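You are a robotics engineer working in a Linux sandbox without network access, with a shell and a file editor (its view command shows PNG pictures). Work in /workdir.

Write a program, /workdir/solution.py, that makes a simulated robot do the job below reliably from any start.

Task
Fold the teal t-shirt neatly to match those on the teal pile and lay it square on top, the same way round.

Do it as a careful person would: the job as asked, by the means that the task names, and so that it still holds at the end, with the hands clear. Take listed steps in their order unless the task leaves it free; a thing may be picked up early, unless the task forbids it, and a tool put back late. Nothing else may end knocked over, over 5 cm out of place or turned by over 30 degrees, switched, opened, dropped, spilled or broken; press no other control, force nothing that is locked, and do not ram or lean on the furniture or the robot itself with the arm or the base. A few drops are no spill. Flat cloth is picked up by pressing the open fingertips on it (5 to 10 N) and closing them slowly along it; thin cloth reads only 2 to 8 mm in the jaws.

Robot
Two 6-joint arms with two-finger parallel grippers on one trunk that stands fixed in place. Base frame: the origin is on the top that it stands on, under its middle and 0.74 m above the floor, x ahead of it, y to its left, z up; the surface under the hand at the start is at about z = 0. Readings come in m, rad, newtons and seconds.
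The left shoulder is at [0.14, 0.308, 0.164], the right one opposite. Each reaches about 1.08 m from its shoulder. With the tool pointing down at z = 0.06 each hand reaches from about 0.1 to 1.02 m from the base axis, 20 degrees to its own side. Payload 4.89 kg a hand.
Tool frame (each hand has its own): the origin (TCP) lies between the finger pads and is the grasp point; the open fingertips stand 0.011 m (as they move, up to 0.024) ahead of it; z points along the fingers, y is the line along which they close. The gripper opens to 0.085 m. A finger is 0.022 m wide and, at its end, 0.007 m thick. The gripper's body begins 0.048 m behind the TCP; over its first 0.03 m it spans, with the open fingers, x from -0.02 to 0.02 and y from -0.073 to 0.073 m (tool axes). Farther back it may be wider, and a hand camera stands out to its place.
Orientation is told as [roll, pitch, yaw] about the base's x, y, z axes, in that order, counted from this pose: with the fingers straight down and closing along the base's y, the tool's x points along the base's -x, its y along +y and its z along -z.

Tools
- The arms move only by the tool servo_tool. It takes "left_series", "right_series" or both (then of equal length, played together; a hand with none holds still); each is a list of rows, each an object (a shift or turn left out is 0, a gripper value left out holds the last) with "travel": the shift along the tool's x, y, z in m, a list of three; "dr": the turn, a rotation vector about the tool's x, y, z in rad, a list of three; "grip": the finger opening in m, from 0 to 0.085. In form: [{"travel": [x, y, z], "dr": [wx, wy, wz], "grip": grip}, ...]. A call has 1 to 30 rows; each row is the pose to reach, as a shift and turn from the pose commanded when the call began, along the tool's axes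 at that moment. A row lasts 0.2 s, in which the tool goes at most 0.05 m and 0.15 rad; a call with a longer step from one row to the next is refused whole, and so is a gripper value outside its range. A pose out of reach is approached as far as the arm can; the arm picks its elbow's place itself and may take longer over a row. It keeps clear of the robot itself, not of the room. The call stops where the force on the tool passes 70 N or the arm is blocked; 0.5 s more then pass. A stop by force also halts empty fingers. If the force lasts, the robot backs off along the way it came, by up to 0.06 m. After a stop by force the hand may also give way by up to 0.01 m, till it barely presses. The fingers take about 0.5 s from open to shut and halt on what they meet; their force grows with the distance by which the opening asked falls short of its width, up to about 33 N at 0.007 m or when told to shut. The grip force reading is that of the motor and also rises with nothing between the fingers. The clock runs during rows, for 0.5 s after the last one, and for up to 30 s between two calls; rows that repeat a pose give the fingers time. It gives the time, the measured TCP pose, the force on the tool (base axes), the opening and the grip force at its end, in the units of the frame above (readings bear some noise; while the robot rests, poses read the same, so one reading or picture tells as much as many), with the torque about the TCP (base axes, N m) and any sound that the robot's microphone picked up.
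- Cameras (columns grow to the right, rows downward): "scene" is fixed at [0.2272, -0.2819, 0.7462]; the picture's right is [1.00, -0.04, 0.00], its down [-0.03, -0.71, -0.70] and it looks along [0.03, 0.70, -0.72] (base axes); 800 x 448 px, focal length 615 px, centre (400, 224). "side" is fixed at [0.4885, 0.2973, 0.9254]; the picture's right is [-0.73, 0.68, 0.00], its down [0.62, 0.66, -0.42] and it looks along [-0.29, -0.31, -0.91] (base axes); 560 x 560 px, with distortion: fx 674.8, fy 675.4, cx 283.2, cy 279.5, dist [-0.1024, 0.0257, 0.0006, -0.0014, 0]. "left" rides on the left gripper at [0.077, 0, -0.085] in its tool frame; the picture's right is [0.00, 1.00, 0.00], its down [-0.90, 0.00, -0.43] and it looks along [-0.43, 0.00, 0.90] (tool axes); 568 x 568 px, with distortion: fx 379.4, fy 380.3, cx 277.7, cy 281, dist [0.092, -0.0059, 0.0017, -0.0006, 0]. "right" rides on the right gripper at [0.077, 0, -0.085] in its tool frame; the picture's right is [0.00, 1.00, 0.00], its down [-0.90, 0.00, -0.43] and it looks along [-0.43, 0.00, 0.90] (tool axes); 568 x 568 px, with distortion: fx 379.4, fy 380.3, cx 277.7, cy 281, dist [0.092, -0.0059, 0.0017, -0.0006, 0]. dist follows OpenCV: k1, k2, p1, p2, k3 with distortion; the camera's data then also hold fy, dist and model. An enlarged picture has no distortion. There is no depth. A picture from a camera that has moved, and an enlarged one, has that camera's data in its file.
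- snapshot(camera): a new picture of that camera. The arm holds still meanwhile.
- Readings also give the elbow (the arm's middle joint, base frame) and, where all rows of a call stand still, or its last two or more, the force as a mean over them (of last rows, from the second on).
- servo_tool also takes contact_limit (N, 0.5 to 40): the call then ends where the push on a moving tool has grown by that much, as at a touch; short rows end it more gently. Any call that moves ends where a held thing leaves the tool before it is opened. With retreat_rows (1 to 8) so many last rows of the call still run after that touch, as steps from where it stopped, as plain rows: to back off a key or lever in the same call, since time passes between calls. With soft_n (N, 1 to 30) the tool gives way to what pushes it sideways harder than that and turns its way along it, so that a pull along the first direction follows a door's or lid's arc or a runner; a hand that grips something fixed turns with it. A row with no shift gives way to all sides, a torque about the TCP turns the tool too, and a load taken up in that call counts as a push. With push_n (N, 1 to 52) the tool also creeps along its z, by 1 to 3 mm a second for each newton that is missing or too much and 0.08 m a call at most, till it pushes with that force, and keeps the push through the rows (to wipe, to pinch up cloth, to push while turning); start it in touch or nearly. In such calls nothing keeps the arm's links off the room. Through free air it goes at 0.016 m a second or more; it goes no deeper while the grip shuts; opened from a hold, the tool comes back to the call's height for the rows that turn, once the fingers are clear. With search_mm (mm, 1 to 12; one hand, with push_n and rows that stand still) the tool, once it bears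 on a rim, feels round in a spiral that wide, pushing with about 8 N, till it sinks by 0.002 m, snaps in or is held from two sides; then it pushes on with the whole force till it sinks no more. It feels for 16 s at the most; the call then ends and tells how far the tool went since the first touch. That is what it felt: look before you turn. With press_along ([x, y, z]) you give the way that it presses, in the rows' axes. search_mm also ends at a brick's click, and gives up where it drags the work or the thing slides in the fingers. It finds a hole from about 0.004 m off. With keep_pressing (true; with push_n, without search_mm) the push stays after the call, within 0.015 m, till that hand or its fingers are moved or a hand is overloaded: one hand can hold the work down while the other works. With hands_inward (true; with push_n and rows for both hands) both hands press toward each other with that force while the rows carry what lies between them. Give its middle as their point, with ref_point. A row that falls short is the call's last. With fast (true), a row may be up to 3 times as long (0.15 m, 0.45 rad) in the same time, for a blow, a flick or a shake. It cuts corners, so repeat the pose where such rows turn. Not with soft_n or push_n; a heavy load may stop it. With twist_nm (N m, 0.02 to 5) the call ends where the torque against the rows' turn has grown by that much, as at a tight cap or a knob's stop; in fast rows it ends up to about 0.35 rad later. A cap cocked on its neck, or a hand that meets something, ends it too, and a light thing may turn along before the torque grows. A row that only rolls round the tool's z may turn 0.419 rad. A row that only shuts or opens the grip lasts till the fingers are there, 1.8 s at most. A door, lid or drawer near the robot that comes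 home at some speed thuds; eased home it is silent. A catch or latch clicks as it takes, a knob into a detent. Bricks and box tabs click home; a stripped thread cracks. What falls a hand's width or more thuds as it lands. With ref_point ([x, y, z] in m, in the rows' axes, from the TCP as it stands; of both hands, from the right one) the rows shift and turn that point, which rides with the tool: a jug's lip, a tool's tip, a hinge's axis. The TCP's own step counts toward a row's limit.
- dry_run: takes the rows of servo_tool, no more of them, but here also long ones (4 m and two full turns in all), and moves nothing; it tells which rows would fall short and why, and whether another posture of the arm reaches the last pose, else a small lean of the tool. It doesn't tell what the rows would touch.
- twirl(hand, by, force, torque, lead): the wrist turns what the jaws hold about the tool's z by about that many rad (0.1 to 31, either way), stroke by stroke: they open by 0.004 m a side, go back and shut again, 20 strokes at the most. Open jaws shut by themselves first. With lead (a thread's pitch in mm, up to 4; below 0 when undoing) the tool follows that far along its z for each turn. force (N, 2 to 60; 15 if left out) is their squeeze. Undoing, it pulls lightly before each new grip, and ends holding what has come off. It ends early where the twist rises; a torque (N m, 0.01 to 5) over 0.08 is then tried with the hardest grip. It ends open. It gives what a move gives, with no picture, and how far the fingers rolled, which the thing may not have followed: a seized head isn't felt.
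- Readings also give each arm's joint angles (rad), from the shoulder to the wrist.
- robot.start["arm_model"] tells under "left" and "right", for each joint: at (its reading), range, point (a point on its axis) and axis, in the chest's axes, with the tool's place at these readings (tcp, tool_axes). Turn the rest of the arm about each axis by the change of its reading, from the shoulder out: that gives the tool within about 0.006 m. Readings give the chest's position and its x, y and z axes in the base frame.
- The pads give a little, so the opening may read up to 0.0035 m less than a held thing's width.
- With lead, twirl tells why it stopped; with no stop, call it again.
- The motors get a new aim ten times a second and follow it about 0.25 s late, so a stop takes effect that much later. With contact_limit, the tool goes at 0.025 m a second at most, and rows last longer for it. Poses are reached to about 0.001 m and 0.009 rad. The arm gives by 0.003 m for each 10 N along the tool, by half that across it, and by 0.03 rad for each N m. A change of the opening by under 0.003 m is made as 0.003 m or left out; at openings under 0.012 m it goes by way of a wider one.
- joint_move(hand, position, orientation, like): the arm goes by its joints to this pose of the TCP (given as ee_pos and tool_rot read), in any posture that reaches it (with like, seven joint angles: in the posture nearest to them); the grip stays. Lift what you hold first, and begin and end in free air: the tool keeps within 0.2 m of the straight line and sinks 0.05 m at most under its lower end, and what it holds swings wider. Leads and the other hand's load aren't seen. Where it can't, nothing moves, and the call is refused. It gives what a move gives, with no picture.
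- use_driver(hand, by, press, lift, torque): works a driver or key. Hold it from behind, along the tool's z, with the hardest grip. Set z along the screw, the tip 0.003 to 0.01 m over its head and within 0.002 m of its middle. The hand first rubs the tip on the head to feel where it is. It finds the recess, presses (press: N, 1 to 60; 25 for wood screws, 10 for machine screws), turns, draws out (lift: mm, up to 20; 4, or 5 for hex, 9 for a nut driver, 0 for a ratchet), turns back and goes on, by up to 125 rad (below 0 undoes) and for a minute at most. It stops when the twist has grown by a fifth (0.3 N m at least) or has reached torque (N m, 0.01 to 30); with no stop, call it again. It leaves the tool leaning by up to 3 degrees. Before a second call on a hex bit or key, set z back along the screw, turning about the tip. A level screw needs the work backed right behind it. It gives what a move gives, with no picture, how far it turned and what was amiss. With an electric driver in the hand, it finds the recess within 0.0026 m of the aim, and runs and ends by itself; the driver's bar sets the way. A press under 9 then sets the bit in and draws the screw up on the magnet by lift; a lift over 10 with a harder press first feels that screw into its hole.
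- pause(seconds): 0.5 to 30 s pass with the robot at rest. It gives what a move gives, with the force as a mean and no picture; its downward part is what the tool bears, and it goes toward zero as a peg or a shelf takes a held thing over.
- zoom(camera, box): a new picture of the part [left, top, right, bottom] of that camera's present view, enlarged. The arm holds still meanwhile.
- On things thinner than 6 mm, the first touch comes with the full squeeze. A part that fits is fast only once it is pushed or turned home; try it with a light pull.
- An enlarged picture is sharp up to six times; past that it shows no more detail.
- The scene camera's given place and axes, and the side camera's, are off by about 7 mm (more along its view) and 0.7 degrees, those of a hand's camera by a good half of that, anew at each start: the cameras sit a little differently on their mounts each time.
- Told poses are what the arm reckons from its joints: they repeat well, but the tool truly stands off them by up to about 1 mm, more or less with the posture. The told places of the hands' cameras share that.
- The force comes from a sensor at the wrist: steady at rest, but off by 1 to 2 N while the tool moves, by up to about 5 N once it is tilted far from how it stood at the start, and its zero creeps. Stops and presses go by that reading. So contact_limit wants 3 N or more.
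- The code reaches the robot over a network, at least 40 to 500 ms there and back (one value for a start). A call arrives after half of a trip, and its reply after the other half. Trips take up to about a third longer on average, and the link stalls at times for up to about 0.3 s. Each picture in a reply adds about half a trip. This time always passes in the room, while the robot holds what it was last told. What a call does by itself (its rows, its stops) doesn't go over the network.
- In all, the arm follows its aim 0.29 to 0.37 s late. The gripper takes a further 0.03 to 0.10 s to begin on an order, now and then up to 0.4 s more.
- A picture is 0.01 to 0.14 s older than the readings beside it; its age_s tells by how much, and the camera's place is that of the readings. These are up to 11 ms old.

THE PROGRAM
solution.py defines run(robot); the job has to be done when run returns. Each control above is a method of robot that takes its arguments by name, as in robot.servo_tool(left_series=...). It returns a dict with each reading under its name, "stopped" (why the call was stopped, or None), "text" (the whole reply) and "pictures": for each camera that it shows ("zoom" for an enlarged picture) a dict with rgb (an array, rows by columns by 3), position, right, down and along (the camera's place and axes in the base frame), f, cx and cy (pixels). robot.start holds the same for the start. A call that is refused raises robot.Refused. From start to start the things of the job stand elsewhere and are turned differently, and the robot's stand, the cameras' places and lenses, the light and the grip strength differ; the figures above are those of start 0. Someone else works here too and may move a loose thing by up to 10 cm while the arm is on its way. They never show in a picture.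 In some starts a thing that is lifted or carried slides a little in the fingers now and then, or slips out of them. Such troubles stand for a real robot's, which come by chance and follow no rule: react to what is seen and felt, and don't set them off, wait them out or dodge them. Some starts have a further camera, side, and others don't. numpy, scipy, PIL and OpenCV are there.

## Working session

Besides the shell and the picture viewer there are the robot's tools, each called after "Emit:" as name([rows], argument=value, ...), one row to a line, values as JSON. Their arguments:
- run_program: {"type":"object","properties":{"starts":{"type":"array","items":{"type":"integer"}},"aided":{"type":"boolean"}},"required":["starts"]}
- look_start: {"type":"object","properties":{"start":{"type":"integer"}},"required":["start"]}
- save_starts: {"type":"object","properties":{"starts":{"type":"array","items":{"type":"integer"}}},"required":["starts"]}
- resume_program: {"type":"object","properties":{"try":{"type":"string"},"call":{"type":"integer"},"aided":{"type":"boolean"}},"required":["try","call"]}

Start 0 reads:
time: 0.0
left_ee_pos: [0.4074, 0.5029, 0.3197]
left_tool_rot: [0.0, 0.0, -0.002]
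left_contact_force: [0.0, 0.0, 0.0]
left_wrist_torque: [0.0, 0.0, 0.0]
left_opening: 0.0851
left_gripper_force: 0.0
left_joint angles: [-0.618, -0.387, 0.0, 1.948, 1.559, 1.571, -0.62]
left_elbow: [-0.0669, 0.321, 0.557]
right_ee_pos: [0.3887, 0.0064, 0.3489]
right_tool_rot: [0.0, -0.002, 0.0]
right_contact_force: [0.0, 0.0, 0.0]
right_wrist_torque: [0.0, 0.0, 0.0]
right_opening: 0.0851
right_gripper_force: 0.1
right_joint angles: [0.663, 0.068, 0.0, 1.494, 1.566, 1.571, 0.663]
right_elbow: [0.0789, -0.396, 0.5879]
chest position: [0.0001, 0.0, 0.164]
chest axes: [[1.0, 0.0, 0.0], [0.0, 1.0, 0.0], [0.0, 0.0, 1.0]]
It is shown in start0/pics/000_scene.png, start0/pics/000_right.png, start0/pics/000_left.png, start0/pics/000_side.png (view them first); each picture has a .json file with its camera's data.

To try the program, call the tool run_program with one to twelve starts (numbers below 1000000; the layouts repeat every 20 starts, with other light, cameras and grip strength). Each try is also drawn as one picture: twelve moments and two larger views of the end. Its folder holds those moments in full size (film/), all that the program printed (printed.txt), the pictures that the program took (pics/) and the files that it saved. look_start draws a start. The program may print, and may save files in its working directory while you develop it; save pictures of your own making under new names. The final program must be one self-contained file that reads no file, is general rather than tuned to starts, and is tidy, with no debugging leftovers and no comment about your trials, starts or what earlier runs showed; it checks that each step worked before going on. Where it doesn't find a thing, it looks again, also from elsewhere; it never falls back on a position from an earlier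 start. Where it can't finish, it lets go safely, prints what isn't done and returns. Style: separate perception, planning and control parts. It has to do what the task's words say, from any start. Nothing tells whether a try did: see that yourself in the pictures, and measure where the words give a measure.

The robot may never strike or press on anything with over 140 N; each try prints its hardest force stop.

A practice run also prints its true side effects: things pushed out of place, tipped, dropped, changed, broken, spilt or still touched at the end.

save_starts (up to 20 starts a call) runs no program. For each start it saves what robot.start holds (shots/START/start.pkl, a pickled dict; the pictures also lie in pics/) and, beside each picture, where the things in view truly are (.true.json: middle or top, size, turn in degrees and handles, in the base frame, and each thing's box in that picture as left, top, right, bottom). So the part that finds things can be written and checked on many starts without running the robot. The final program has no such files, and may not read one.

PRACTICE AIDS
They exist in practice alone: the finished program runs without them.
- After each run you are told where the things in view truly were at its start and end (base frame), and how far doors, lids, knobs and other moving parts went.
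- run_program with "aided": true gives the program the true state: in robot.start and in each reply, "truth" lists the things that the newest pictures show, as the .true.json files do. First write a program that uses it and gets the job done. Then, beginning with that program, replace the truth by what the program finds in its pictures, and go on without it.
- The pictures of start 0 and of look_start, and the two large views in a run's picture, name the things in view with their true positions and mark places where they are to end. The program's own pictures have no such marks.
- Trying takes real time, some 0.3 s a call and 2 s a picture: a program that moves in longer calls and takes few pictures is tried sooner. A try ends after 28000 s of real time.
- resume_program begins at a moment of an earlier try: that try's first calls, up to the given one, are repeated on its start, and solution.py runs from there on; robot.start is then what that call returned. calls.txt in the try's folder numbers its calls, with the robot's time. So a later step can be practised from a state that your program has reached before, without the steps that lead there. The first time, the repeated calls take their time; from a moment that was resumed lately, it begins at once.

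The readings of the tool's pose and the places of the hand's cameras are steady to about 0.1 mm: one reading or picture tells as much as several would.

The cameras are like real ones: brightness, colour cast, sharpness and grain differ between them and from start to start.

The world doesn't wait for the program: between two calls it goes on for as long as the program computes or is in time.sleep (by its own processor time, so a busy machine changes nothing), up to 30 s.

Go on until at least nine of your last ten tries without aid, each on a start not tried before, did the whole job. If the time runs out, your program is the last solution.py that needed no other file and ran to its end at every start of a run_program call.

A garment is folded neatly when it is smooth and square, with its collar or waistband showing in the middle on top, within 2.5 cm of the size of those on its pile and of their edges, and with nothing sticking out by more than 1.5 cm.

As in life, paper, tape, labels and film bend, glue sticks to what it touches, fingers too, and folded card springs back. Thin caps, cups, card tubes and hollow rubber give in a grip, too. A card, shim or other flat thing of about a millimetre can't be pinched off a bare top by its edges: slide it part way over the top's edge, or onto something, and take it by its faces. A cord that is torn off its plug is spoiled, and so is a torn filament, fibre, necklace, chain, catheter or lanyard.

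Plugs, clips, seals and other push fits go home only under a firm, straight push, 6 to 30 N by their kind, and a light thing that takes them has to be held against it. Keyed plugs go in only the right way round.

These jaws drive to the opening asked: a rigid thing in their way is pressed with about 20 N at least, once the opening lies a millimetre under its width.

```bash
cd /workdir; ls -laR . | head -50; cat start0/pics/*.json; nproc; free -g; python3 -c "import numpy, scipy, cv2, PIL; print(numpy.__version__, scipy.__version__, cv2.__version__, PIL.__version__)"; python3 --version; pip list 2>/dev/null
```

```text
.:
total 16
drwxr-xr-x  4 agent agent 4096 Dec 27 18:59 .
drwxr-xr-x 22 root  root  4096 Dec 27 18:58 ..
drwxr-xr-x  2 agent agent 4096 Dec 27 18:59 pics
drwxr-xr-x  3 agent agent 4096 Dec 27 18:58 start0

./pics:
total 8
drwxr-xr-x 2 agent agent 4096 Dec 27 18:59 .
drwxr-xr-x 4 agent agent 4096 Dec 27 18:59 ..

./start0:
total 12
drwxr-xr-x 3 agent agent 4096 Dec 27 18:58 .
drwxr-xr-x 4 agent agent 4096 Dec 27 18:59 ..
drwxr-xr-x 2 agent agent 4096 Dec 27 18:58 pics

./start0/pics:
total 1444
drwxr-xr-x 2 agent agent   4096 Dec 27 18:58 .
drwxr-xr-x 3 agent agent   4096 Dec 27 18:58 ..
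-rw-r--r-- 1 agent agent    275 Jan  1  1970 000_left.json
-rw-r--r-- 1 agent agent 309797 Jan  1  1970 000_left.png
-rw-r--r-- 1 agent agent    271 Jan  1  1970 000_right.json
-rw-r--r-- 1 agent agent 336005 Jan  1  1970 000_right.png
-rw-r--r-- 1 agent agent    196 Jan  1  1970 000_scene.json
-rw-r--r-- 1 agent agent 418605 Jan  1  1970 000_scene.png
-rw-r--r-- 1 agent agent    275 Jan  1  1970 000_side.json
-rw-r--r-- 1 agent agent 379779 Jan  1  1970 000_side.png
{"position": [0.3309, 0.5028, 0.4042], "right": [0.0008, 1.0, -0.0001], "down": [0.9032, -0.0007, 0.4294], "along": [0.4294, -0.0005, -0.9032], "f": 379.4, "cx": 277.7, "cy": 281.0, "fy": 380.3, "dist": [0.092, -0.0059, 0.0017, -0.0006, 0], "model": "radial", "age_s": 0.104}{"position": [0.3109, 0.0061, 0.4336], "right": [-0.0005, 1.0, 0.0005], "down": [0.9024, 0.0003, 0.431], "along": [0.431, 0.0006, -0.9024], "f": 379.4, "cx": 277.7, "cy": 281.0, "fy": 380.3, "dist": [0.092, -0.0059, 0.0017, -0.0006, 0], "model": "radial", "age_s": 0.099}{"position": [0.2272, -0.2819, 0.7462], "right": [0.999, -0.0448, 0.0], "down": [-0.0321, -0.7144, -0.699], "along": [0.0313, 0.6983, -0.7152], "f": 615.4, "cx": 400.0, "cy": 224.0, "age_s": 0.09}{"position": [0.4885, 0.2973, 0.9254], "right": [-0.7305, 0.6829, 0.0], "down": [0.6201, 0.6634, -0.4188], "along": [-0.286, -0.306, -0.9081], "f": 674.8, "cx": 283.2, "cy": 279.5, "fy": 675.4, "dist": [-0.1024, 0.0257, 0.0006, -0.0014, 0], "model": "radial", "age_s": 0.099}2
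               total        used        free      shared  buff/cache   available
Mem:               3           0           3           0           0           3
Swap:              0           0           0
2.3.5 1.16.1 4.12.0 12.3.0
Python 3.13.15
```

View /workdir/start0/pics/000_scene.png

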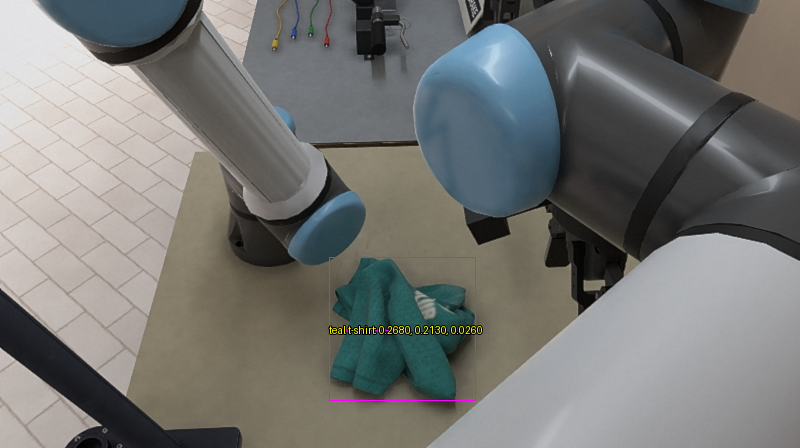

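View /workdir/start0/pics/000_right.png

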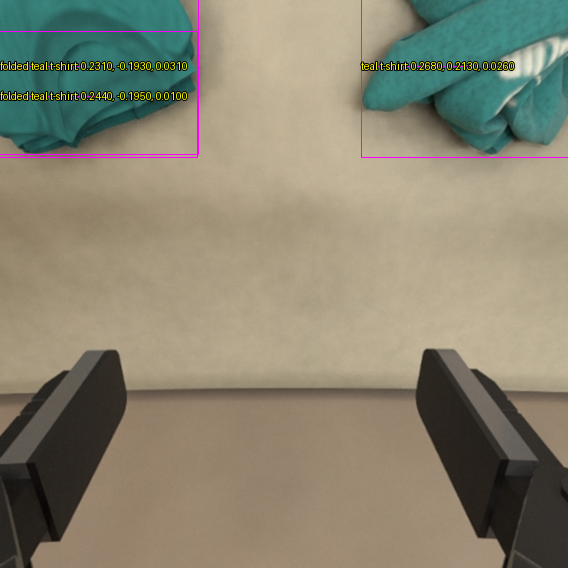

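View /workdir/start0/pics/000_left.png

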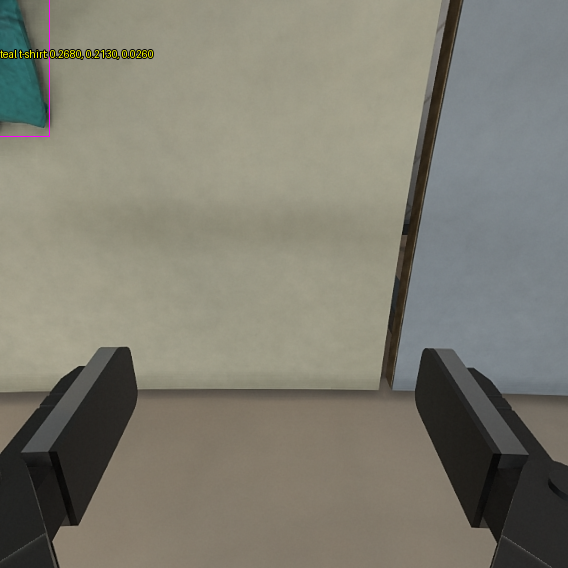

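View /workdir/start0/pics/000_side.png

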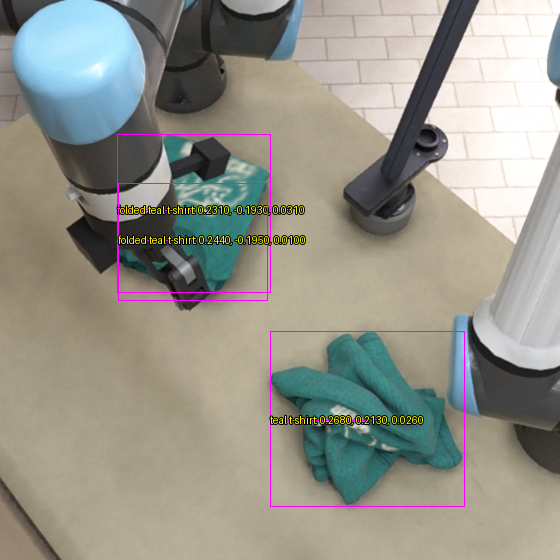

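Emit:
save_starts(starts=[0,1,2,3,4,5,6,7,8,9,10,11,12,13,14,15,16,17,18,19])

```text
shots/0: start.pkl, pics/000_scene.true.json, pics/000_right.true.json, pics/000_left.true.json, pics/000_side.true.json
shots/1: start.pkl, pics/000_scene.true.json, pics/000_right.true.json, pics/000_left.true.json, pics/000_side.true.json
shots/2: start.pkl, pics/000_scene.true.json, pics/000_right.true.json, pics/000_left.true.json, pics/000_side.true.json
shots/3: start.pkl, pics/000_scene.true.json, pics/000_right.true.json, pics/000_left.true.json, pics/000_side.true.json
shots/4: start.pkl, pics/000_scene.true.json, pics/000_right.true.json, pics/000_left.true.json, pics/000_side.true.json
shots/5: start.pkl, pics/000_scene.true.json, pics/000_right.true.json, pics/000_left.true.json, pics/000_side.true.json
shots/6: start.pkl, pics/000_scene.true.json, pics/000_right.true.json, pics/000_left.true.json, pics/000_side.true.json
shots/7: start.pkl, pics/000_scene.true.json, pics/000_right.true.json, pics/000_left.true.json, pics/000_side.true.json
shots/8: start.pkl, pics/000_scene.true.json, pics/000_right.true.json, pics/000_left.true.json, pics/000_side.true.json
shots/9: start.pkl, pics/000_scene.true.json, pics/000_right.true.json, pics/000_left.true.json, pics/000_side.true.json
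shots/10: start.pkl, pics/000_scene.true.json, pics/000_right.true.json, pics/000_left.true.json, pics/000_side.true.json
shots/11: start.pkl, pics/000_scene.true.json, pics/000_right.true.json, pics/000_left.true.json, pics/000_side.true.json
shots/12: start.pkl, pics/000_scene.true.json, pics/000_right.true.json, pics/000_left.true.json, pics/000_side.true.json
shots/13: start.pkl, pics/000_scene.true.json, pics/000_right.true.json, pics/000_left.true.json, pics/000_side.true.json
shots/14: start.pkl, pics/000_scene.true.json, pics/000_right.true.json, pics/000_left.true.json, pics/000_side.true.json
shots/15: start.pkl, pics/000_scene.true.json, pics/000_right.true.json, pics/000_left.true.json, pics/000_side.true.json
shots/16: start.pkl, pics/000_scene.true.json, pics/000_right.true.json, pics/000_left.true.json, pics/000_side.true.json
shots/17: start.pkl, pics/000_scene.true.json, pics/000_right.true.json, pics/000_left.true.json, pics/000_side.true.json
shots/18: start.pkl, pics/000_scene.true.json, pics/000_right.true.json, pics/000_left.true.json, pics/000_side.true.json
shots/19: start.pkl, pics/000_scene.true.json, pics/000_right.true.json, pics/000_left.true.json, pics/000_side.true.json
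```

```bash
cd /workdir; ls shots/0 shots/0/pics; for f in shots/0/pics/*.true.json; do echo $f; cat $f; echo; done; python3 -c "
import pickle
d=pickle.load(open('shots/0/start.pkl','rb'))
for k,v in d.items():
    if k!='pictures': print(k, repr(v)[:3000])
for k,v in d['pictures'].items(): print(k, {a:(b if a!='rgb' else b.shape) for a,b in v.items()})
"
```

```text
shots/0:
pics
start.pkl

shots/0/pics:
000_left.json
000_left.png
000_left.true.json
000_right.json
000_right.png
000_right.true.json
000_scene.json
000_scene.png
000_scene.true.json
000_side.json
000_side.png
000_side.true.json
shots/0/pics/000_left.true.json
{"time_s": 0.0, "things": [{"name": "teal t-shirt", "centre": [0.268, 0.213, 0.026], "corners": [[0.208, 0.35, 0.008], [0.161, 0.142, 0.005], [0.317, 0.089, 0.03], [0.366, 0.283, 0.003]], "top_z": 0.08, "own_corners": [[0.223, 0.173, 0.006], [0.233, 0.226, 0.002], [0.288, 0.184, 0.001], [0.22, 0.351, 0.007]], "lies_open": 0.2, "neck": [0.294, 0.262, 0.002], "box": [-27, -23, 49, 136]}, {"name": "folded teal t-shirt", "centre": [0.231, -0.193, 0.031], "size": [0.215, 0.244, 0.021], "yaw": -65.0, "tilt": 0, "foot_top_z": [0.021, 0.041]}, {"name": "folded teal t-shirt", "centre": [0.244, -0.195, 0.01], "size": [0.215, 0.244, 0.021], "yaw": -68.0, "tilt": 0, "foot_top_z": [-0.002, 0.022]}]}
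shots/0/pics/000_right.true.json
{"time_s": 0.0, "things": [{"name": "teal t-shirt", "centre": [0.268, 0.213, 0.026], "corners": [[0.208, 0.35, 0.008], [0.161, 0.142, 0.005], [0.317, 0.089, 0.03], [0.366, 0.283, 0.003]], "top_z": 0.08, "own_corners": [[0.223, 0.173, 0.006], [0.233, 0.226, 0.002], [0.288, 0.184, 0.001], [0.22, 0.351, 0.007]], "lies_open": 0.2, "neck": [0.294, 0.262, 0.002], "box": [361, -23, 581, 157]}, {"name": "folded teal t-shirt", "centre": [0.231, -0.193, 0.031], "size": [0.215, 0.244, 0.021], "yaw": -65.0, "tilt": 0, "foot_top_z": [0.021, 0.041], "box": [-27, -23, 198, 154]}, {"name": "folded teal t-shirt", "centre": [0.244, -0.195, 0.01], "size": [0.215, 0.244, 0.021], "yaw": -68.0, "tilt": 0, "foot_top_z": [-0.002, 0.022], "box": [-7, 31, 197, 157]}]}
shots/0/pics/000_scene.true.json
{"time_s": 0.0, "things": [{"name": "teal t-shirt", "centre": [0.268, 0.213, 0.026], "corners": [[0.208, 0.35, 0.008], [0.161, 0.142, 0.005], [0.317, 0.089, 0.03], [0.366, 0.283, 0.003]], "top_z": 0.08, "own_corners": [[0.223, 0.173, 0.006], [0.233, 0.226, 0.002], [0.288, 0.184, 0.001], [0.22, 0.351, 0.007]], "lies_open": 0.2, "neck": [0.294, 0.262, 0.002], "box": [329, 257, 475, 400]}, {"name": "folded teal t-shirt", "centre": [0.231, -0.193, 0.031], "size": [0.215, 0.244, 0.021], "yaw": -65.0, "tilt": 0, "foot_top_z": [0.021, 0.041]}, {"name": "folded teal t-shirt", "centre": [0.244, -0.195, 0.01], "size": [0.215, 0.244, 0.021], "yaw": -68.0, "tilt": 0, "foot_top_z": [-0.002, 0.022]}]}
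shots/0/pics/000_side.true.json
{"time_s": 0.0, "things": [{"name": "teal t-shirt", "centre": [0.268, 0.213, 0.026], "corners": [[0.208, 0.35, 0.008], [0.161, 0.142, 0.005], [0.317, 0.089, 0.03], [0.366, 0.283, 0.003]], "top_z": 0.08, "own_corners": [[0.223, 0.173, 0.006], [0.233, 0.226, 0.002], [0.288, 0.184, 0.001], [0.22, 0.351, 0.007]], "lies_open": 0.2, "neck": [0.294, 0.262, 0.002], "box": [270, 331, 464, 506]}, {"name": "folded teal t-shirt", "centre": [0.231, -0.193, 0.031], "size": [0.215, 0.244, 0.021], "yaw": -65.0, "tilt": 0, "foot_top_z": [0.021, 0.041], "box": [117, 134, 270, 292]}, {"name": "folded teal t-shirt", "centre": [0.244, -0.195, 0.01], "size": [0.215, 0.244, 0.021], "yaw": -68.0, "tilt": 0, "foot_top_z": [-0.002, 0.022], "box": [118, 183, 267, 300]}]}
stopped None
text 'time: 0.0\nleft_ee_pos: [0.4074, 0.5029, 0.3197]\nleft_tool_rot: [0.0, 0.0, -0.002]\nleft_contact_force: [0.0, 0.0, 0.0]\nleft_wrist_torque: [0.0, 0.0, 0.0]\nleft_opening: 0.0851\nleft_gripper_force: 0.0\nleft_joint angles: [-0.618, -0.387, 0.0, 1.948, 1.559, 1.571, -0.62]\nleft_elbow: [-0.0669, 0.321, 0.557]\nright_ee_pos: [0.3887, 0.0064, 0.3489]\nright_tool_rot: [0.0, -0.002, 0.0]\nright_contact_force: [0.0, 0.0, 0.0]\nright_wrist_torque: [0.0, 0.0, 0.0]\nright_opening: 0.0851\nright_gripper_force: 0.1\nright_joint angles: [0.663, 0.068, 0.0, 1.494, 1.566, 1.571, 0.663]\nright_elbow: [0.0789, -0.396, 0.5879]\nchest position: [0.0001, 0.0, 0.164]\nchest axes: [[1.0, 0.0, 0.0], [0.0, 1.0, 0.0], [0.0, 0.0, 1.0]]'
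time 0.0
left_ee_pos [0.4074, 0.5029, 0.3197]
left_tool_rot [0.0, 0.0, -0.002]
left_contact_force [0.0, 0.0, 0.0]
left_wrist_torque [0.0, 0.0, 0.0]
left_opening 0.0851
left_gripper_force 0.0
left_joint angles [-0.618, -0.387, 0.0, 1.948, 1.559, 1.571, -0.62]
left_elbow [-0.0669, 0.321, 0.557]
right_ee_pos [0.3887, 0.0064, 0.3489]
right_tool_rot [0.0, -0.002, 0.0]
right_contact_force [0.0, 0.0, 0.0]
right_wrist_torque [0.0, 0.0, 0.0]
right_opening 0.0851
right_gripper_force 0.1
right_joint angles [0.663, 0.068, 0.0, 1.494, 1.566, 1.571, 0.663]
right_elbow [0.0789, -0.396, 0.5879]
chest position [0.0001, 0.0, 0.164]
chest axes [[1.0, 0.0, 0.0], [0.0, 1.0, 0.0], [0.0, 0.0, 1.0]]
arm_model {'left': {'at': [-0.61854, -0.38764, 0.0, 1.94709, 1.55875, 1.5708, -0.61977], 'range': [[-2.96706, 2.96706], [-1.65806, 1.95477], [0.0, 0.0], [0.03491, 2.86234], [-1.15192, 4.76475], [-2.96706, 2.96706], [-3.05433, 3.05433]], 'point': [[0.06, 0.42, 0.0], [0.14, 0.3076, 0.0], [0.14, 0.3076, 0.0], [-0.0668, 0.3211, 0.3935], [0.2525, 0.5484, 0.398], [0.3261, 0.4449, 0.398], [0.4076, 0.5029, 0.2979]], 'axis': [[0.0, 0.0, -1.0], [-0.5798, 0.8147, 0.0], [0.0, 0.0, 0.0], [-0.5798, 0.8147, 0.0], [0.5798, -0.8147, 0.0], [0.8147, 0.5798, -0.0006], [0.0005, 0.0004, 1.0]], 'slides': [False, False, False, False, False, False, False], 'tcp': [0.4075, 0.5028, 0.1559], 'tool_axes': [[-1.0, 0.0013, 0.0005], [0.0013, 1.0, -0.0004], [-0.0005, -0.0004, -1.0]]}, 'right': {'at': [0.66305, 0.06894, 0.0, 1.49487, 1.56486, 1.57149, 0.66323], 'range': [[-2.96706, 2.96706], [-1.65806, 1.95477], [0.0, 0.0], [0.03491, 2.86234], [-1.15192, 4.76475], [-2.96706, 2.96706], [-3.05433, 3.05433]], 'point': [[0.06, -0.42, 0.0], [-0.0249, -0.3112, 0.0], [-0.0249, -0.3112, 0.0], [0.0788, -0.3965, 0.424], [0.3877, -0.1552, 0.4268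], [0.3095, -0.0551, 0.4268], [0.3885, 0.0064, 0.3269]], 'axis': [[0.0, 0.0, 1.0], [-0.6155, 0.7882, 0.0], [0.0, 0.0, 0.0], [-0.6155, 0.7882, 0.0], [0.6155, -0.7882, 0.0], [-0.7882, -0.6155, -0.001], [0.0013, 0.0001, -1.0]], 'slides': [False, False, False, False, False, False, False], 'tcp': [0.3887, 0.0064, 0.1848], 'tool_axes': [[-1.0, 0.0003, -0.0013], [0.0003, 1.0, 0.0001], [0.0013, 0.0001, -1.0]]}}
scene {'position': array([ 0.2272, -0.2819,  0.7462]), 'right': array([ 0.999 , -0.0448,  0.    ]), 'down': array([-0.0321, -0.7144, -0.699 ]), 'along': array([ 0.0313,  0.6983, -0.7152]), 'f': 615.4, 'cx': 400.0, 'cy': 224.0, 'age_s': 0.09, 'rgb': (448, 800, 3)}
right {'position': array([0.3109, 0.0061, 0.4336]), 'right': array([-5.e-04,  1.e+00,  5.e-04]), 'down': array([9.024e-01, 3.000e-04, 4.310e-01]), 'along': array([ 4.310e-01,  6.000e-04, -9.024e-01]), 'f': 379.4, 'cx': 277.7, 'cy': 281.0, 'fy': 380.3, 'dist': array([ 0.092 , -0.0059,  0.0017, -0.0006,  0.    ]), 'model': 'radial', 'age_s': 0.099, 'rgb': (568, 568, 3)}
left {'position': array([0.3309, 0.5028, 0.4042]), 'right': array([ 8.e-04,  1.e+00, -1.e-04]), 'down': array([ 9.032e-01, -7.000e-04,  4.294e-01]), 'along': array([ 4.294e-01, -5.000e-04, -9.032e-01]), 'f': 379.4, 'cx': 277.7, 'cy': 281.0, 'fy': 380.3, 'dist': array([ 0.092 , -0.0059,  0.0017, -0.0006,  0.    ]), 'model': 'radial', 'age_s': 0.104, 'rgb': (568, 568, 3)}
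side {'position': array([0.4885, 0.2973, 0.9254]), 'right': array([-0.7305,  0.6829,  0.    ]), 'down': array([ 0.6201,  0.6634, -0.4188]), 'along': array([-0.286 , -0.306 , -0.9081]), 'f': 674.8, 'cx': 283.2, 'cy': 279.5, 'fy': 675.4, 'dist': array([-0.1024,  0.0257,  0.0006, -0.0014,  0.    ]), 'model': 'radial', 'age_s': 0.099, 'rgb': (560, 560, 3)}
```

```bash
cd /workdir; mkdir -p dev; cat > dev/mont.py <<'E'
import pickle, numpy as np, cv2, json, glob
for grp in range(4):
    rows=[]
    for s in range(grp*5,grp*5+5):
        d=pickle.load(open(f'shots/{s}/start.pkl','rb'))
        ims=[]
        for c in ['scene','side','right','left']:
            if c in d['pictures']:
                im=d['pictures'][c]['rgb']; h,w=im.shape[:2]
                im=cv2.resize(im,(int(w*330/h),330),interpolation=cv2.INTER_AREA)
                ims.append(im)
        r=np.hstack(ims); r=np.pad(r,((0,0),(0,max(0,1600-r.shape[1])),(0,0)))[:,:1600].copy()
        cv2.putText(r,str(s),(5,30),0,1,(255,0,0),2)
        rows.append(r)
    cv2.imwrite(f'dev/m{grp}.png',np.vstack(rows)[...,::-1])
for s in range(20):
    d=pickle.load(open(f'shots/{s}/start.pkl','rb'))
    seen={}
    for f in glob.glob(f'shots/{s}/pics/*.true.json'):
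        j=json.load(open(f))
        for t in (j if isinstance(j,list) else j.get('things',[])):
            t={k:v for k,v in t.items() if k!='box'}
            seen[json.dumps(t)]=1
    print(s, d['left_ee_pos'], d['right_ee_pos'], d['chest position'], {c:(np.round(p['position'],2).tolist(), p['rgb'].shape, p['f']) for c,p in d['pictures'].items()})
    for k in seen: print('    ',k)
E
python3 dev/mont.py
```

```text
0 [0.4074, 0.5029, 0.3197] [0.3887, 0.0064, 0.3489] [0.0001, 0.0, 0.164] {'scene': ([0.23, -0.28, 0.75], (448, 800, 3), 615.4), 'right': ([0.31, 0.01, 0.43], (568, 568, 3), 379.4), 'left': ([0.33, 0.5, 0.4], (568, 568, 3), 379.4), 'side': ([0.49, 0.3, 0.93], (560, 560, 3), 674.8)}
     {"name": "teal t-shirt", "centre": [0.268, 0.213, 0.026], "corners": [[0.208, 0.35, 0.008], [0.161, 0.142, 0.005], [0.317, 0.089, 0.03], [0.366, 0.283, 0.003]], "top_z": 0.08, "own_corners": [[0.223, 0.173, 0.006], [0.233, 0.226, 0.002], [0.288, 0.184, 0.001], [0.22, 0.351, 0.007]], "lies_open": 0.2, "neck": [0.294, 0.262, 0.002]}
     {"name": "folded teal t-shirt", "centre": [0.231, -0.193, 0.031], "size": [0.215, 0.244, 0.021], "yaw": -65.0, "tilt": 0, "foot_top_z": [0.021, 0.041]}
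     {"name": "folded teal t-shirt", "centre": [0.244, -0.195, 0.01], "size": [0.215, 0.244, 0.021], "yaw": -68.0, "tilt": 0, "foot_top_z": [-0.002, 0.022]}
1 [0.5236, 0.5878, 0.3574] [0.3885, 0.0124, 0.3622] [0.0002, -0.0, 0.164] {'scene': ([-0.06, 0.91, 0.65], (448, 800, 3), 615.4), 'right': ([0.31, 0.01, 0.45], (568, 568, 3), 379.4), 'left': ([0.45, 0.59, 0.44], (568, 568, 3), 379.4), 'side': ([0.17, 0.27, 1.03], (560, 560, 3), 674.8)}
     {"name": "teal t-shirt", "centre": [0.298, 0.238, 0.026], "corners": [[0.306, 0.388, 0.008], [0.17, 0.224, 0.005], [0.285, 0.105, 0.03], [0.416, 0.256, 0.003]], "top_z": 0.08, "own_corners": [[0.24, 0.224, 0.006], [0.273, 0.266, 0.002], [0.302, 0.204, 0.001], [0.317, 0.383, 0.007]], "lies_open": 0.21, "neck": [0.343, 0.27, 0.002]}
     {"name": "folded teal t-shirt", "centre": [0.285, -0.275, 0.031], "size": [0.215, 0.244, 0.021], "yaw": -70.0, "tilt": 0, "foot_top_z": [0.021, 0.041]}
2 [0.4279, 0.6432, 0.2788] [0.3869, 0.0416, 0.341] [-0.0, -0.0, 0.1639] {'scene': ([0.11, -0.23, 0.74], (448, 800, 3), 561.0), 'right': ([0.31, 0.04, 0.43], (568, 568, 3), 379.4), 'left': ([0.35, 0.64, 0.36], (568, 568, 3), 379.4), 'side': ([0.27, 0.08, 1.32], (560, 560, 3), 674.8)}
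     {"name": "teal t-shirt", "centre": [0.361, 0.224, 0.026], "corners": [[0.353, 0.373, 0.008], [0.236, 0.195, 0.005], [0.364, 0.09, 0.03], [0.478, 0.254, 0.003]], "top_z": 0.08, "own_corners": [[0.306, 0.203, 0.006], [0.334, 0.249, 0.002], [0.37, 0.19, 0.001], [0.365, 0.37, 0.007]], "lies_open": 0.2, "neck": [0.403, 0.261, 0.002]}
     {"name": "folded teal t-shirt", "centre": [0.359, -0.25, 0.031], "size": [0.215, 0.244, 0.021], "yaw": -118.0, "tilt": 0, "foot_top_z": [0.021, 0.041]}
     {"name": "folded teal t-shirt", "centre": [0.364, -0.257, 0.01], "size": [0.215, 0.244, 0.021], "yaw": -121.0, "tilt": 0, "foot_top_z": [-0.002, 0.022]}
3 [0.4305, 0.4711, 0.2717] [0.3871, 0.0365, 0.3595] [-0.0001, -0.0001, 0.1642] {'scene': ([0.32, -0.47, 1.02], (448, 800, 3), 615.4), 'right': ([0.31, 0.04, 0.44], (568, 568, 3), 379.4), 'left': ([0.35, 0.47, 0.36], (568, 568, 3), 379.4), 'side': ([0.07, 0.18, 0.92], (560, 560, 3), 492.4)}
     {"name": "teal t-shirt", "centre": [0.242, 0.289, 0.026], "corners": [[0.285, 0.432, 0.008], [0.115, 0.304, 0.005], [0.199, 0.162, 0.03], [0.362, 0.279, 0.003]], "top_z": 0.08, "own_corners": [[0.183, 0.288, 0.006], [0.225, 0.322, 0.002], [0.239, 0.254, 0.001], [0.295, 0.425, 0.007]], "lies_open": 0.21, "neck": [0.294, 0.31, 0.002]}
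4 [0.4932, 0.5702, 0.2705] [0.3826, 0.0675, 0.2878] [0.0001, -0.0002, 0.1639] {'scene': ([0.17, -0.43, 1.06], (448, 800, 3), 615.4), 'right': ([0.31, 0.07, 0.37], (568, 568, 3), 379.4), 'left': ([0.42, 0.57, 0.36], (568, 568, 3), 379.4), 'side': ([0.23, 0.2, 0.98], (560, 560, 3), 454.6)}
     {"name": "teal t-shirt", "centre": [0.344, 0.246, 0.026], "corners": [[0.392, 0.387, 0.008], [0.217, 0.266, 0.005], [0.296, 0.121, 0.03], [0.463, 0.231, 0.003]], "top_z": 0.08, "own_corners": [[0.284, 0.247, 0.006], [0.328, 0.279, 0.002], [0.34, 0.211, 0.001], [0.402, 0.38, 0.007]], "lies_open": 0.2, "neck": [0.396, 0.265, 0.002]}
     {"name": "folded teal t-shirt", "centre": [0.31, -0.231, 0.031], "size": [0.215, 0.244, 0.021], "yaw": -91.0, "tilt": 0, "foot_top_z": [0.021, 0.041]}
     {"name": "folded teal t-shirt", "centre": [0.32, -0.241, 0.01], "size": [0.215, 0.244, 0.021], "yaw": -94.0, "tilt": 0, "foot_top_z": [-0.002, 0.022]}
5 [0.5691, 0.5027, 0.3317] [0.4746, -0.0113, 0.2776] [0.0, -0.0, 0.1638] {'scene': ([0.19, -0.28, 0.86], (448, 800, 3), 584.4), 'right': ([0.4, -0.01, 0.36], (568, 568, 3), 379.4), 'left': ([0.49, 0.5, 0.42], (568, 568, 3), 379.4), 'side': ([-0.06, 0.29, 0.98], (560, 560, 3), 492.7)}
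     {"name": "teal t-shirt", "centre": [0.272, 0.06, 0.026], "corners": [[0.287, 0.209, 0.008], [0.144, 0.051, 0.005], [0.254, -0.072, 0.03], [0.392, 0.073, 0.003]], "top_z": 0.08, "own_corners": [[0.214, 0.048, 0.006], [0.248, 0.089, 0.002], [0.276, 0.026, 0.001], [0.298, 0.204, 0.007]], "lies_open": 0.2, "neck": [0.319, 0.091, 0.002]}
6 [0.4626, 0.4809, 0.3085] [0.3883, 0.0154, 0.3468] [0.0001, 0.0002, 0.1641] {'scene': ([-0.22, 0.57, 0.64], (448, 800, 3), 615.4), 'right': ([0.31, 0.02, 0.43], (568, 568, 3), 379.4), 'left': ([0.39, 0.48, 0.39], (568, 568, 3), 379.4), 'side': ([0.08, 0.06, 0.89], (560, 560, 3), 603.0)}
     {"name": "teal t-shirt", "centre": [0.351, 0.257, 0.026], "corners": [[0.284, 0.391, 0.008], [0.248, 0.18, 0.005], [0.408, 0.136, 0.03], [0.445, 0.332, 0.003]], "top_z": 0.08, "own_corners": [[0.309, 0.215, 0.006], [0.316, 0.269, 0.002], [0.373, 0.23, 0.001], [0.296, 0.392, 0.007]], "lies_open": 0.2, "neck": [0.374, 0.308, 0.002]}
     {"name": "folded teal t-shirt", "centre": [0.297, -0.156, 0.031], "size": [0.215, 0.244, 0.021], "yaw": -64.0, "tilt": 0, "foot_top_z": [0.021, 0.041]}
     {"name": "folded teal t-shirt", "centre": [0.309, -0.158, 0.01], "size": [0.215, 0.244, 0.021], "yaw": -66.0, "tilt": 0, "foot_top_z": [-0.002, 0.022]}
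7 [0.5212, 0.4688, 0.2685] [0.5503, -0.1117, 0.3359] [0.0, -0.0002, 0.1639] {'scene': ([0.23, -0.42, 0.79], (448, 800, 3), 615.4), 'right': ([0.47, -0.11, 0.42], (568, 568, 3), 379.4), 'left': ([0.44, 0.47, 0.35], (568, 568, 3), 379.4), 'side': ([-0.01, 0.15, 0.98], (560, 560, 3), 547.7)}
     {"name": "teal t-shirt", "centre": [0.272, 0.033, 0.026], "corners": [[0.296, 0.181, 0.008], [0.143, 0.032, 0.005], [0.245, -0.098, 0.03], [0.392, 0.038, 0.003]], "top_z": 0.08, "own_corners": [[0.213, 0.025, 0.006], [0.25, 0.063, 0.002], [0.273, -0.002, 0.001], [0.307, 0.175, 0.007]], "lies_open": 0.21, "neck": [0.32, 0.06, 0.002]}
     {"name": "folded teal t-shirt", "centre": [0.317, -0.326, 0.031], "size": [0.215, 0.244, 0.021], "yaw": -72.0, "tilt": 0, "foot_top_z": [0.021, 0.041]}
8 [0.5429, 0.586, 0.2995] [0.4656, 0.0893, 0.3437] [0.0002, 0.0, 0.1639] {'scene': ([-0.07, 0.89, 0.65], (448, 800, 3), 615.4), 'right': ([0.39, 0.09, 0.43], (568, 568, 3), 379.4), 'left': ([0.47, 0.59, 0.38], (568, 568, 3), 379.4), 'side': ([0.21, 0.2, 1.0], (560, 560, 3), 414.2)}
     {"name": "teal t-shirt", "centre": [0.292, 0.252, 0.026], "corners": [[0.225, 0.386, 0.008], [0.189, 0.176, 0.005], [0.348, 0.131, 0.03], [0.387, 0.327, 0.003]], "top_z": 0.08, "own_corners": [[0.25, 0.211, 0.006], [0.257, 0.264, 0.002], [0.314, 0.225, 0.001], [0.238, 0.388, 0.007]], "lies_open": 0.21, "neck": [0.316, 0.303, 0.002]}
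9 [0.3593, 0.5464, 0.3511] [0.3841, 0.0607, 0.3203] [-0.0, -0.0001, 0.1642] {'scene': ([0.53, 0.75, 0.73], (448, 800, 3), 615.4), 'right': ([0.31, 0.06, 0.4], (568, 568, 3), 379.4), 'left': ([0.28, 0.55, 0.44], (568, 568, 3), 379.4), 'side': ([0.03, -0.01, 1.24], (560, 560, 3), 674.8)}
     {"name": "teal t-shirt", "centre": [0.271, 0.184, 0.026], "corners": [[0.278, 0.334, 0.008], [0.143, 0.169, 0.005], [0.259, 0.051, 0.03], [0.389, 0.203, 0.003]], "top_z": 0.08, "own_corners": [[0.213, 0.169, 0.006], [0.245, 0.212, 0.002], [0.276, 0.15, 0.001], [0.289, 0.329, 0.007]], "lies_open": 0.2, "neck": [0.315, 0.217, 0.002]}
10 [0.4094, 0.49, 0.3429] [0.4656, 0.0923, 0.3395] [0.0001, 0.0, 0.1641] {'scene': ([0.26, 0.84, 0.73], (448, 800, 3), 615.4), 'right': ([0.39, 0.09, 0.42], (568, 568, 3), 379.4), 'left': ([0.33, 0.49, 0.43], (568, 568, 3), 379.4), 'side': ([0.16, 0.16, 0.94], (560, 560, 3), 408.4)}
     {"name": "teal t-shirt", "centre": [0.27, 0.218, 0.026], "corners": [[0.237, 0.364, 0.008], [0.151, 0.169, 0.005], [0.294, 0.086, 0.03], [0.379, 0.267, 0.003]], "top_z": 0.08, "own_corners": [[0.218, 0.188, 0.006], [0.238, 0.238, 0.002], [0.284, 0.186, 0.001], [0.249, 0.362, 0.007]], "lies_open": 0.2, "neck": [0.304, 0.261, 0.002]}
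11 [0.3908, 0.5624, 0.2585] [0.465, 0.0941, 0.2593] [-0.0, 0.0001, 0.1641] {'scene': ([0.32, -0.17, 0.8], (448, 800, 3), 615.4), 'right': ([0.39, 0.09, 0.34], (568, 568, 3), 379.4), 'left': ([0.31, 0.56, 0.34], (568, 568, 3), 379.4), 'side': ([0.42, 0.58, 0.92], (560, 560, 3), 674.8)}
     {"name": "teal t-shirt", "centre": [0.302, 0.189, 0.026], "corners": [[0.229, 0.32, 0.008], [0.201, 0.108, 0.005], [0.362, 0.069, 0.03], [0.393, 0.267, 0.003]], "top_z": 0.08, "own_corners": [[0.26, 0.145, 0.006], [0.266, 0.199, 0.002], [0.324, 0.162, 0.001], [0.241, 0.322, 0.007]], "lies_open": 0.21, "neck": [0.323, 0.24, 0.002]}
     {"name": "folded teal t-shirt", "centre": [0.292, -0.238, 0.031], "size": [0.215, 0.244, 0.021], "yaw": -99.0, "tilt": 0, "foot_top_z": [0.021, 0.041]}
12 [0.4928, 0.4204, 0.2671] [0.4753, -0.0095, 0.3421] [-0.0001, -0.0001, 0.1641] {'scene': ([0.26, -0.34, 0.77], (448, 800, 3), 615.4), 'right': ([0.4, -0.01, 0.43], (568, 568, 3), 379.4), 'left': ([0.42, 0.42, 0.35], (568, 568, 3), 379.4), 'side': ([0.13, 0.07, 1.33], (560, 560, 3), 596.2)}
     {"name": "teal t-shirt", "centre": [0.233, 0.065, 0.026], "corners": [[0.271, 0.209, 0.008], [0.104, 0.077, 0.005], [0.193, -0.063, 0.03], [0.353, 0.058, 0.003]], "top_z": 0.08, "own_corners": [[0.173, 0.062, 0.006], [0.214, 0.097, 0.002], [0.23, 0.03, 0.001], [0.282, 0.202, 0.007]], "lies_open": 0.2, "neck": [0.283, 0.087, 0.002]}
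13 [0.4595, 0.5048, 0.3448] [0.4748, 0.0068, 0.2942] [0.0001, 0.0001, 0.1638] {'scene': ([0.34, 0.87, 0.68], (448, 800, 3), 615.4), 'right': ([0.4, 0.01, 0.38], (568, 568, 3), 379.4), 'left': ([0.38, 0.5, 0.43], (568, 568, 3), 379.4), 'side': ([0.19, 0.21, 0.98], (560, 560, 3), 385.9)}
     {"name": "teal t-shirt", "centre": [0.238, 0.17, 0.026], "corners": [[0.211, 0.317, 0.008], [0.118, 0.124, 0.005], [0.259, 0.037, 0.03], [0.349, 0.215, 0.003]], "top_z": 0.08, "own_corners": [[0.186, 0.141, 0.006], [0.208, 0.19, 0.002], [0.252, 0.137, 0.001], [0.223, 0.315, 0.007]], "lies_open": 0.2, "neck": [0.275, 0.212, 0.002]}
     {"name": "folded teal t-shirt", "centre": [0.281, -0.236, 0.031], "size": [0.215, 0.244, 0.021], "yaw": -66.0, "tilt": 0, "foot_top_z": [0.021, 0.041]}
     {"name": "folded teal t-shirt", "centre": [0.294, -0.238, 0.01], "size": [0.215, 0.244, 0.021], "yaw": -69.0, "tilt": 0, "foot_top_z": [-0.002, 0.022]}
14 [0.4894, 0.641, 0.3507] [0.4666, 0.0874, 0.355] [0.0, 0.0001, 0.1642] {'scene': ([0.32, -0.37, 0.6], (448, 800, 3), 615.4), 'right': ([0.39, 0.09, 0.44], (568, 568, 3), 379.4), 'left': ([0.41, 0.64, 0.44], (568, 568, 3), 379.4), 'side': ([0.11, 0.08, 0.96], (560, 560, 3), 442.7)}
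     {"name": "teal t-shirt", "centre": [0.278, 0.147, 0.026], "corners": [[0.263, 0.296, 0.008], [0.154, 0.112, 0.005], [0.287, 0.014, 0.03], [0.392, 0.183, 0.003]], "top_z": 0.08, "own_corners": [[0.223, 0.123, 0.006], [0.249, 0.171, 0.002], [0.288, 0.114, 0.001], [0.274, 0.293, 0.007]], "lies_open": 0.2, "neck": [0.317, 0.186, 0.002]}
15 [0.4825, 0.6389, 0.3513] [0.6534, -0.2817, 0.2718] [0.0001, -0.0001, 0.164] {'scene': ([0.59, -0.76, 1.12], (448, 800, 3), 615.4), 'right': ([0.58, -0.28, 0.36], (568, 568, 3), 379.4), 'left': ([0.41, 0.64, 0.44], (568, 568, 3), 379.4), 'side': ([0.28, 0.15, 1.17], (560, 560, 3), 564.4)}
     {"name": "teal t-shirt", "centre": [0.361, 0.245, 0.026], "corners": [[0.318, 0.388, 0.008], [0.246, 0.187, 0.005], [0.395, 0.116, 0.03], [0.467, 0.302, 0.003]], "top_z": 0.08, "own_corners": [[0.312, 0.211, 0.006], [0.328, 0.263, 0.002], [0.378, 0.214, 0.001], [0.33, 0.388, 0.007]], "lies_open": 0.2, "neck": [0.393, 0.291, 0.002]}
16 [0.4922, 0.6149, 0.3463] [0.4735, 0.0371, 0.3011] [-0.0001, -0.0002, 0.1642] {'scene': ([0.38, -0.23, 0.81], (448, 800, 3), 615.4), 'right': ([0.4, 0.04, 0.39], (568, 568, 3), 379.4), 'left': ([0.42, 0.62, 0.43], (568, 568, 3), 379.4), 'side': ([0.14, -0.04, 1.32], (560, 560, 3), 674.8)}
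     {"name": "teal t-shirt", "centre": [0.247, 0.272, 0.026], "corners": [[0.277, 0.419, 0.008], [0.119, 0.276, 0.005], [0.216, 0.142, 0.03], [0.367, 0.272, 0.003]], "top_z": 0.08, "own_corners": [[0.188, 0.266, 0.006], [0.227, 0.303, 0.002], [0.247, 0.237, 0.001], [0.288, 0.412, 0.007]], "lies_open": 0.2, "neck": [0.297, 0.297, 0.002]}
17 [0.4195, 0.5287, 0.354] [0.3853, 0.05, 0.3582] [-0.0001, -0.0002, 0.1639] {'scene': ([0.61, -0.06, 0.79], (448, 800, 3), 615.4), 'right': ([0.31, 0.05, 0.44], (568, 568, 3), 379.4), 'left': ([0.34, 0.53, 0.44], (568, 568, 3), 379.4), 'side': ([0.08, -0.01, 1.25], (560, 560, 3), 674.8)}
     {"name": "teal t-shirt", "centre": [0.294, 0.248, 0.026], "corners": [[0.307, 0.397, 0.008], [0.166, 0.237, 0.005], [0.278, 0.116, 0.03], [0.413, 0.263, 0.003]], "top_z": 0.08, "own_corners": [[0.236, 0.235, 0.006], [0.27, 0.277, 0.002], [0.298, 0.214, 0.001], [0.318, 0.392, 0.007]], "lies_open": 0.21, "neck": [0.34, 0.279, 0.002]}
     {"name": "folded teal t-shirt", "centre": [0.22, -0.141, 0.031], "size": [0.215, 0.244, 0.021], "yaw": -107.0, "tilt": 0, "foot_top_z": [0.021, 0.041]}
     {"name": "folded teal t-shirt", "centre": [0.227, -0.152, 0.01], "size": [0.215, 0.244, 0.021], "yaw": -109.0, "tilt": 0, "foot_top_z": [-0.002, 0.022]}
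18 [0.6123, 0.4275, 0.2834] [0.466, -0.091, 0.3485] [0.0, -0.0001, 0.1639] {'scene': ([0.04, -0.32, 0.79], (448, 800, 3), 615.4), 'right': ([0.39, -0.09, 0.43], (568, 568, 3), 379.4), 'left': ([0.54, 0.43, 0.37], (568, 568, 3), 379.4), 'side': ([0.36, 0.23, 1.02], (560, 560, 3), 411.0)}
     {"name": "teal t-shirt", "centre": [0.268, 0.044, 0.026], "corners": [[0.262, 0.193, 0.008], [0.143, 0.016, 0.005], [0.269, -0.09, 0.03], [0.385, 0.073, 0.003]], "top_z": 0.08, "own_corners": [[0.212, 0.023, 0.006], [0.241, 0.069, 0.002], [0.277, 0.01, 0.001], [0.273, 0.19, 0.007]], "lies_open": 0.2, "neck": [0.31, 0.08, 0.002]}
     {"name": "folded teal t-shirt", "centre": [0.422, -0.403, 0.031], "size": [0.215, 0.244, 0.021], "yaw": -62.0, "tilt": 0, "foot_top_z": [0.021, 0.041]}
19 [0.489, 0.5668, 0.3492] [0.3871, 0.04, 0.3096] [-0.0, -0.0001, 0.1641] {'scene': ([-0.15, 0.78, 0.64], (448, 800, 3), 615.4), 'right': ([0.31, 0.04, 0.39], (568, 568, 3), 379.4), 'left': ([0.41, 0.57, 0.43], (568, 568, 3), 379.4), 'side': ([0.18, 0.12, 0.96], (560, 560, 3), 502.1)}
     {"name": "teal t-shirt", "centre": [0.365, 0.271, 0.026], "corners": [[0.409, 0.414, 0.008], [0.238, 0.286, 0.005], [0.322, 0.144, 0.03], [0.485, 0.26, 0.003]], "top_z": 0.08, "own_corners": [[0.306, 0.27, 0.006], [0.348, 0.304, 0.002], [0.362, 0.236, 0.001], [0.418, 0.407, 0.007]], "lies_open": 0.2, "neck": [0.417, 0.291, 0.002]}
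     {"name": "folded teal t-shirt", "centre": [0.267, -0.168, 0.031], "size": [0.215, 0.244, 0.021], "yaw": -83.0, "tilt": 0, "foot_top_z": [0.021, 0.041]}
     {"name": "folded teal t-shirt", "centre": [0.281, -0.17, 0.01], "size": [0.215, 0.244, 0.021], "yaw": -86.0, "tilt": 0, "foot_top_z": [-0.002, 0.022]}
```

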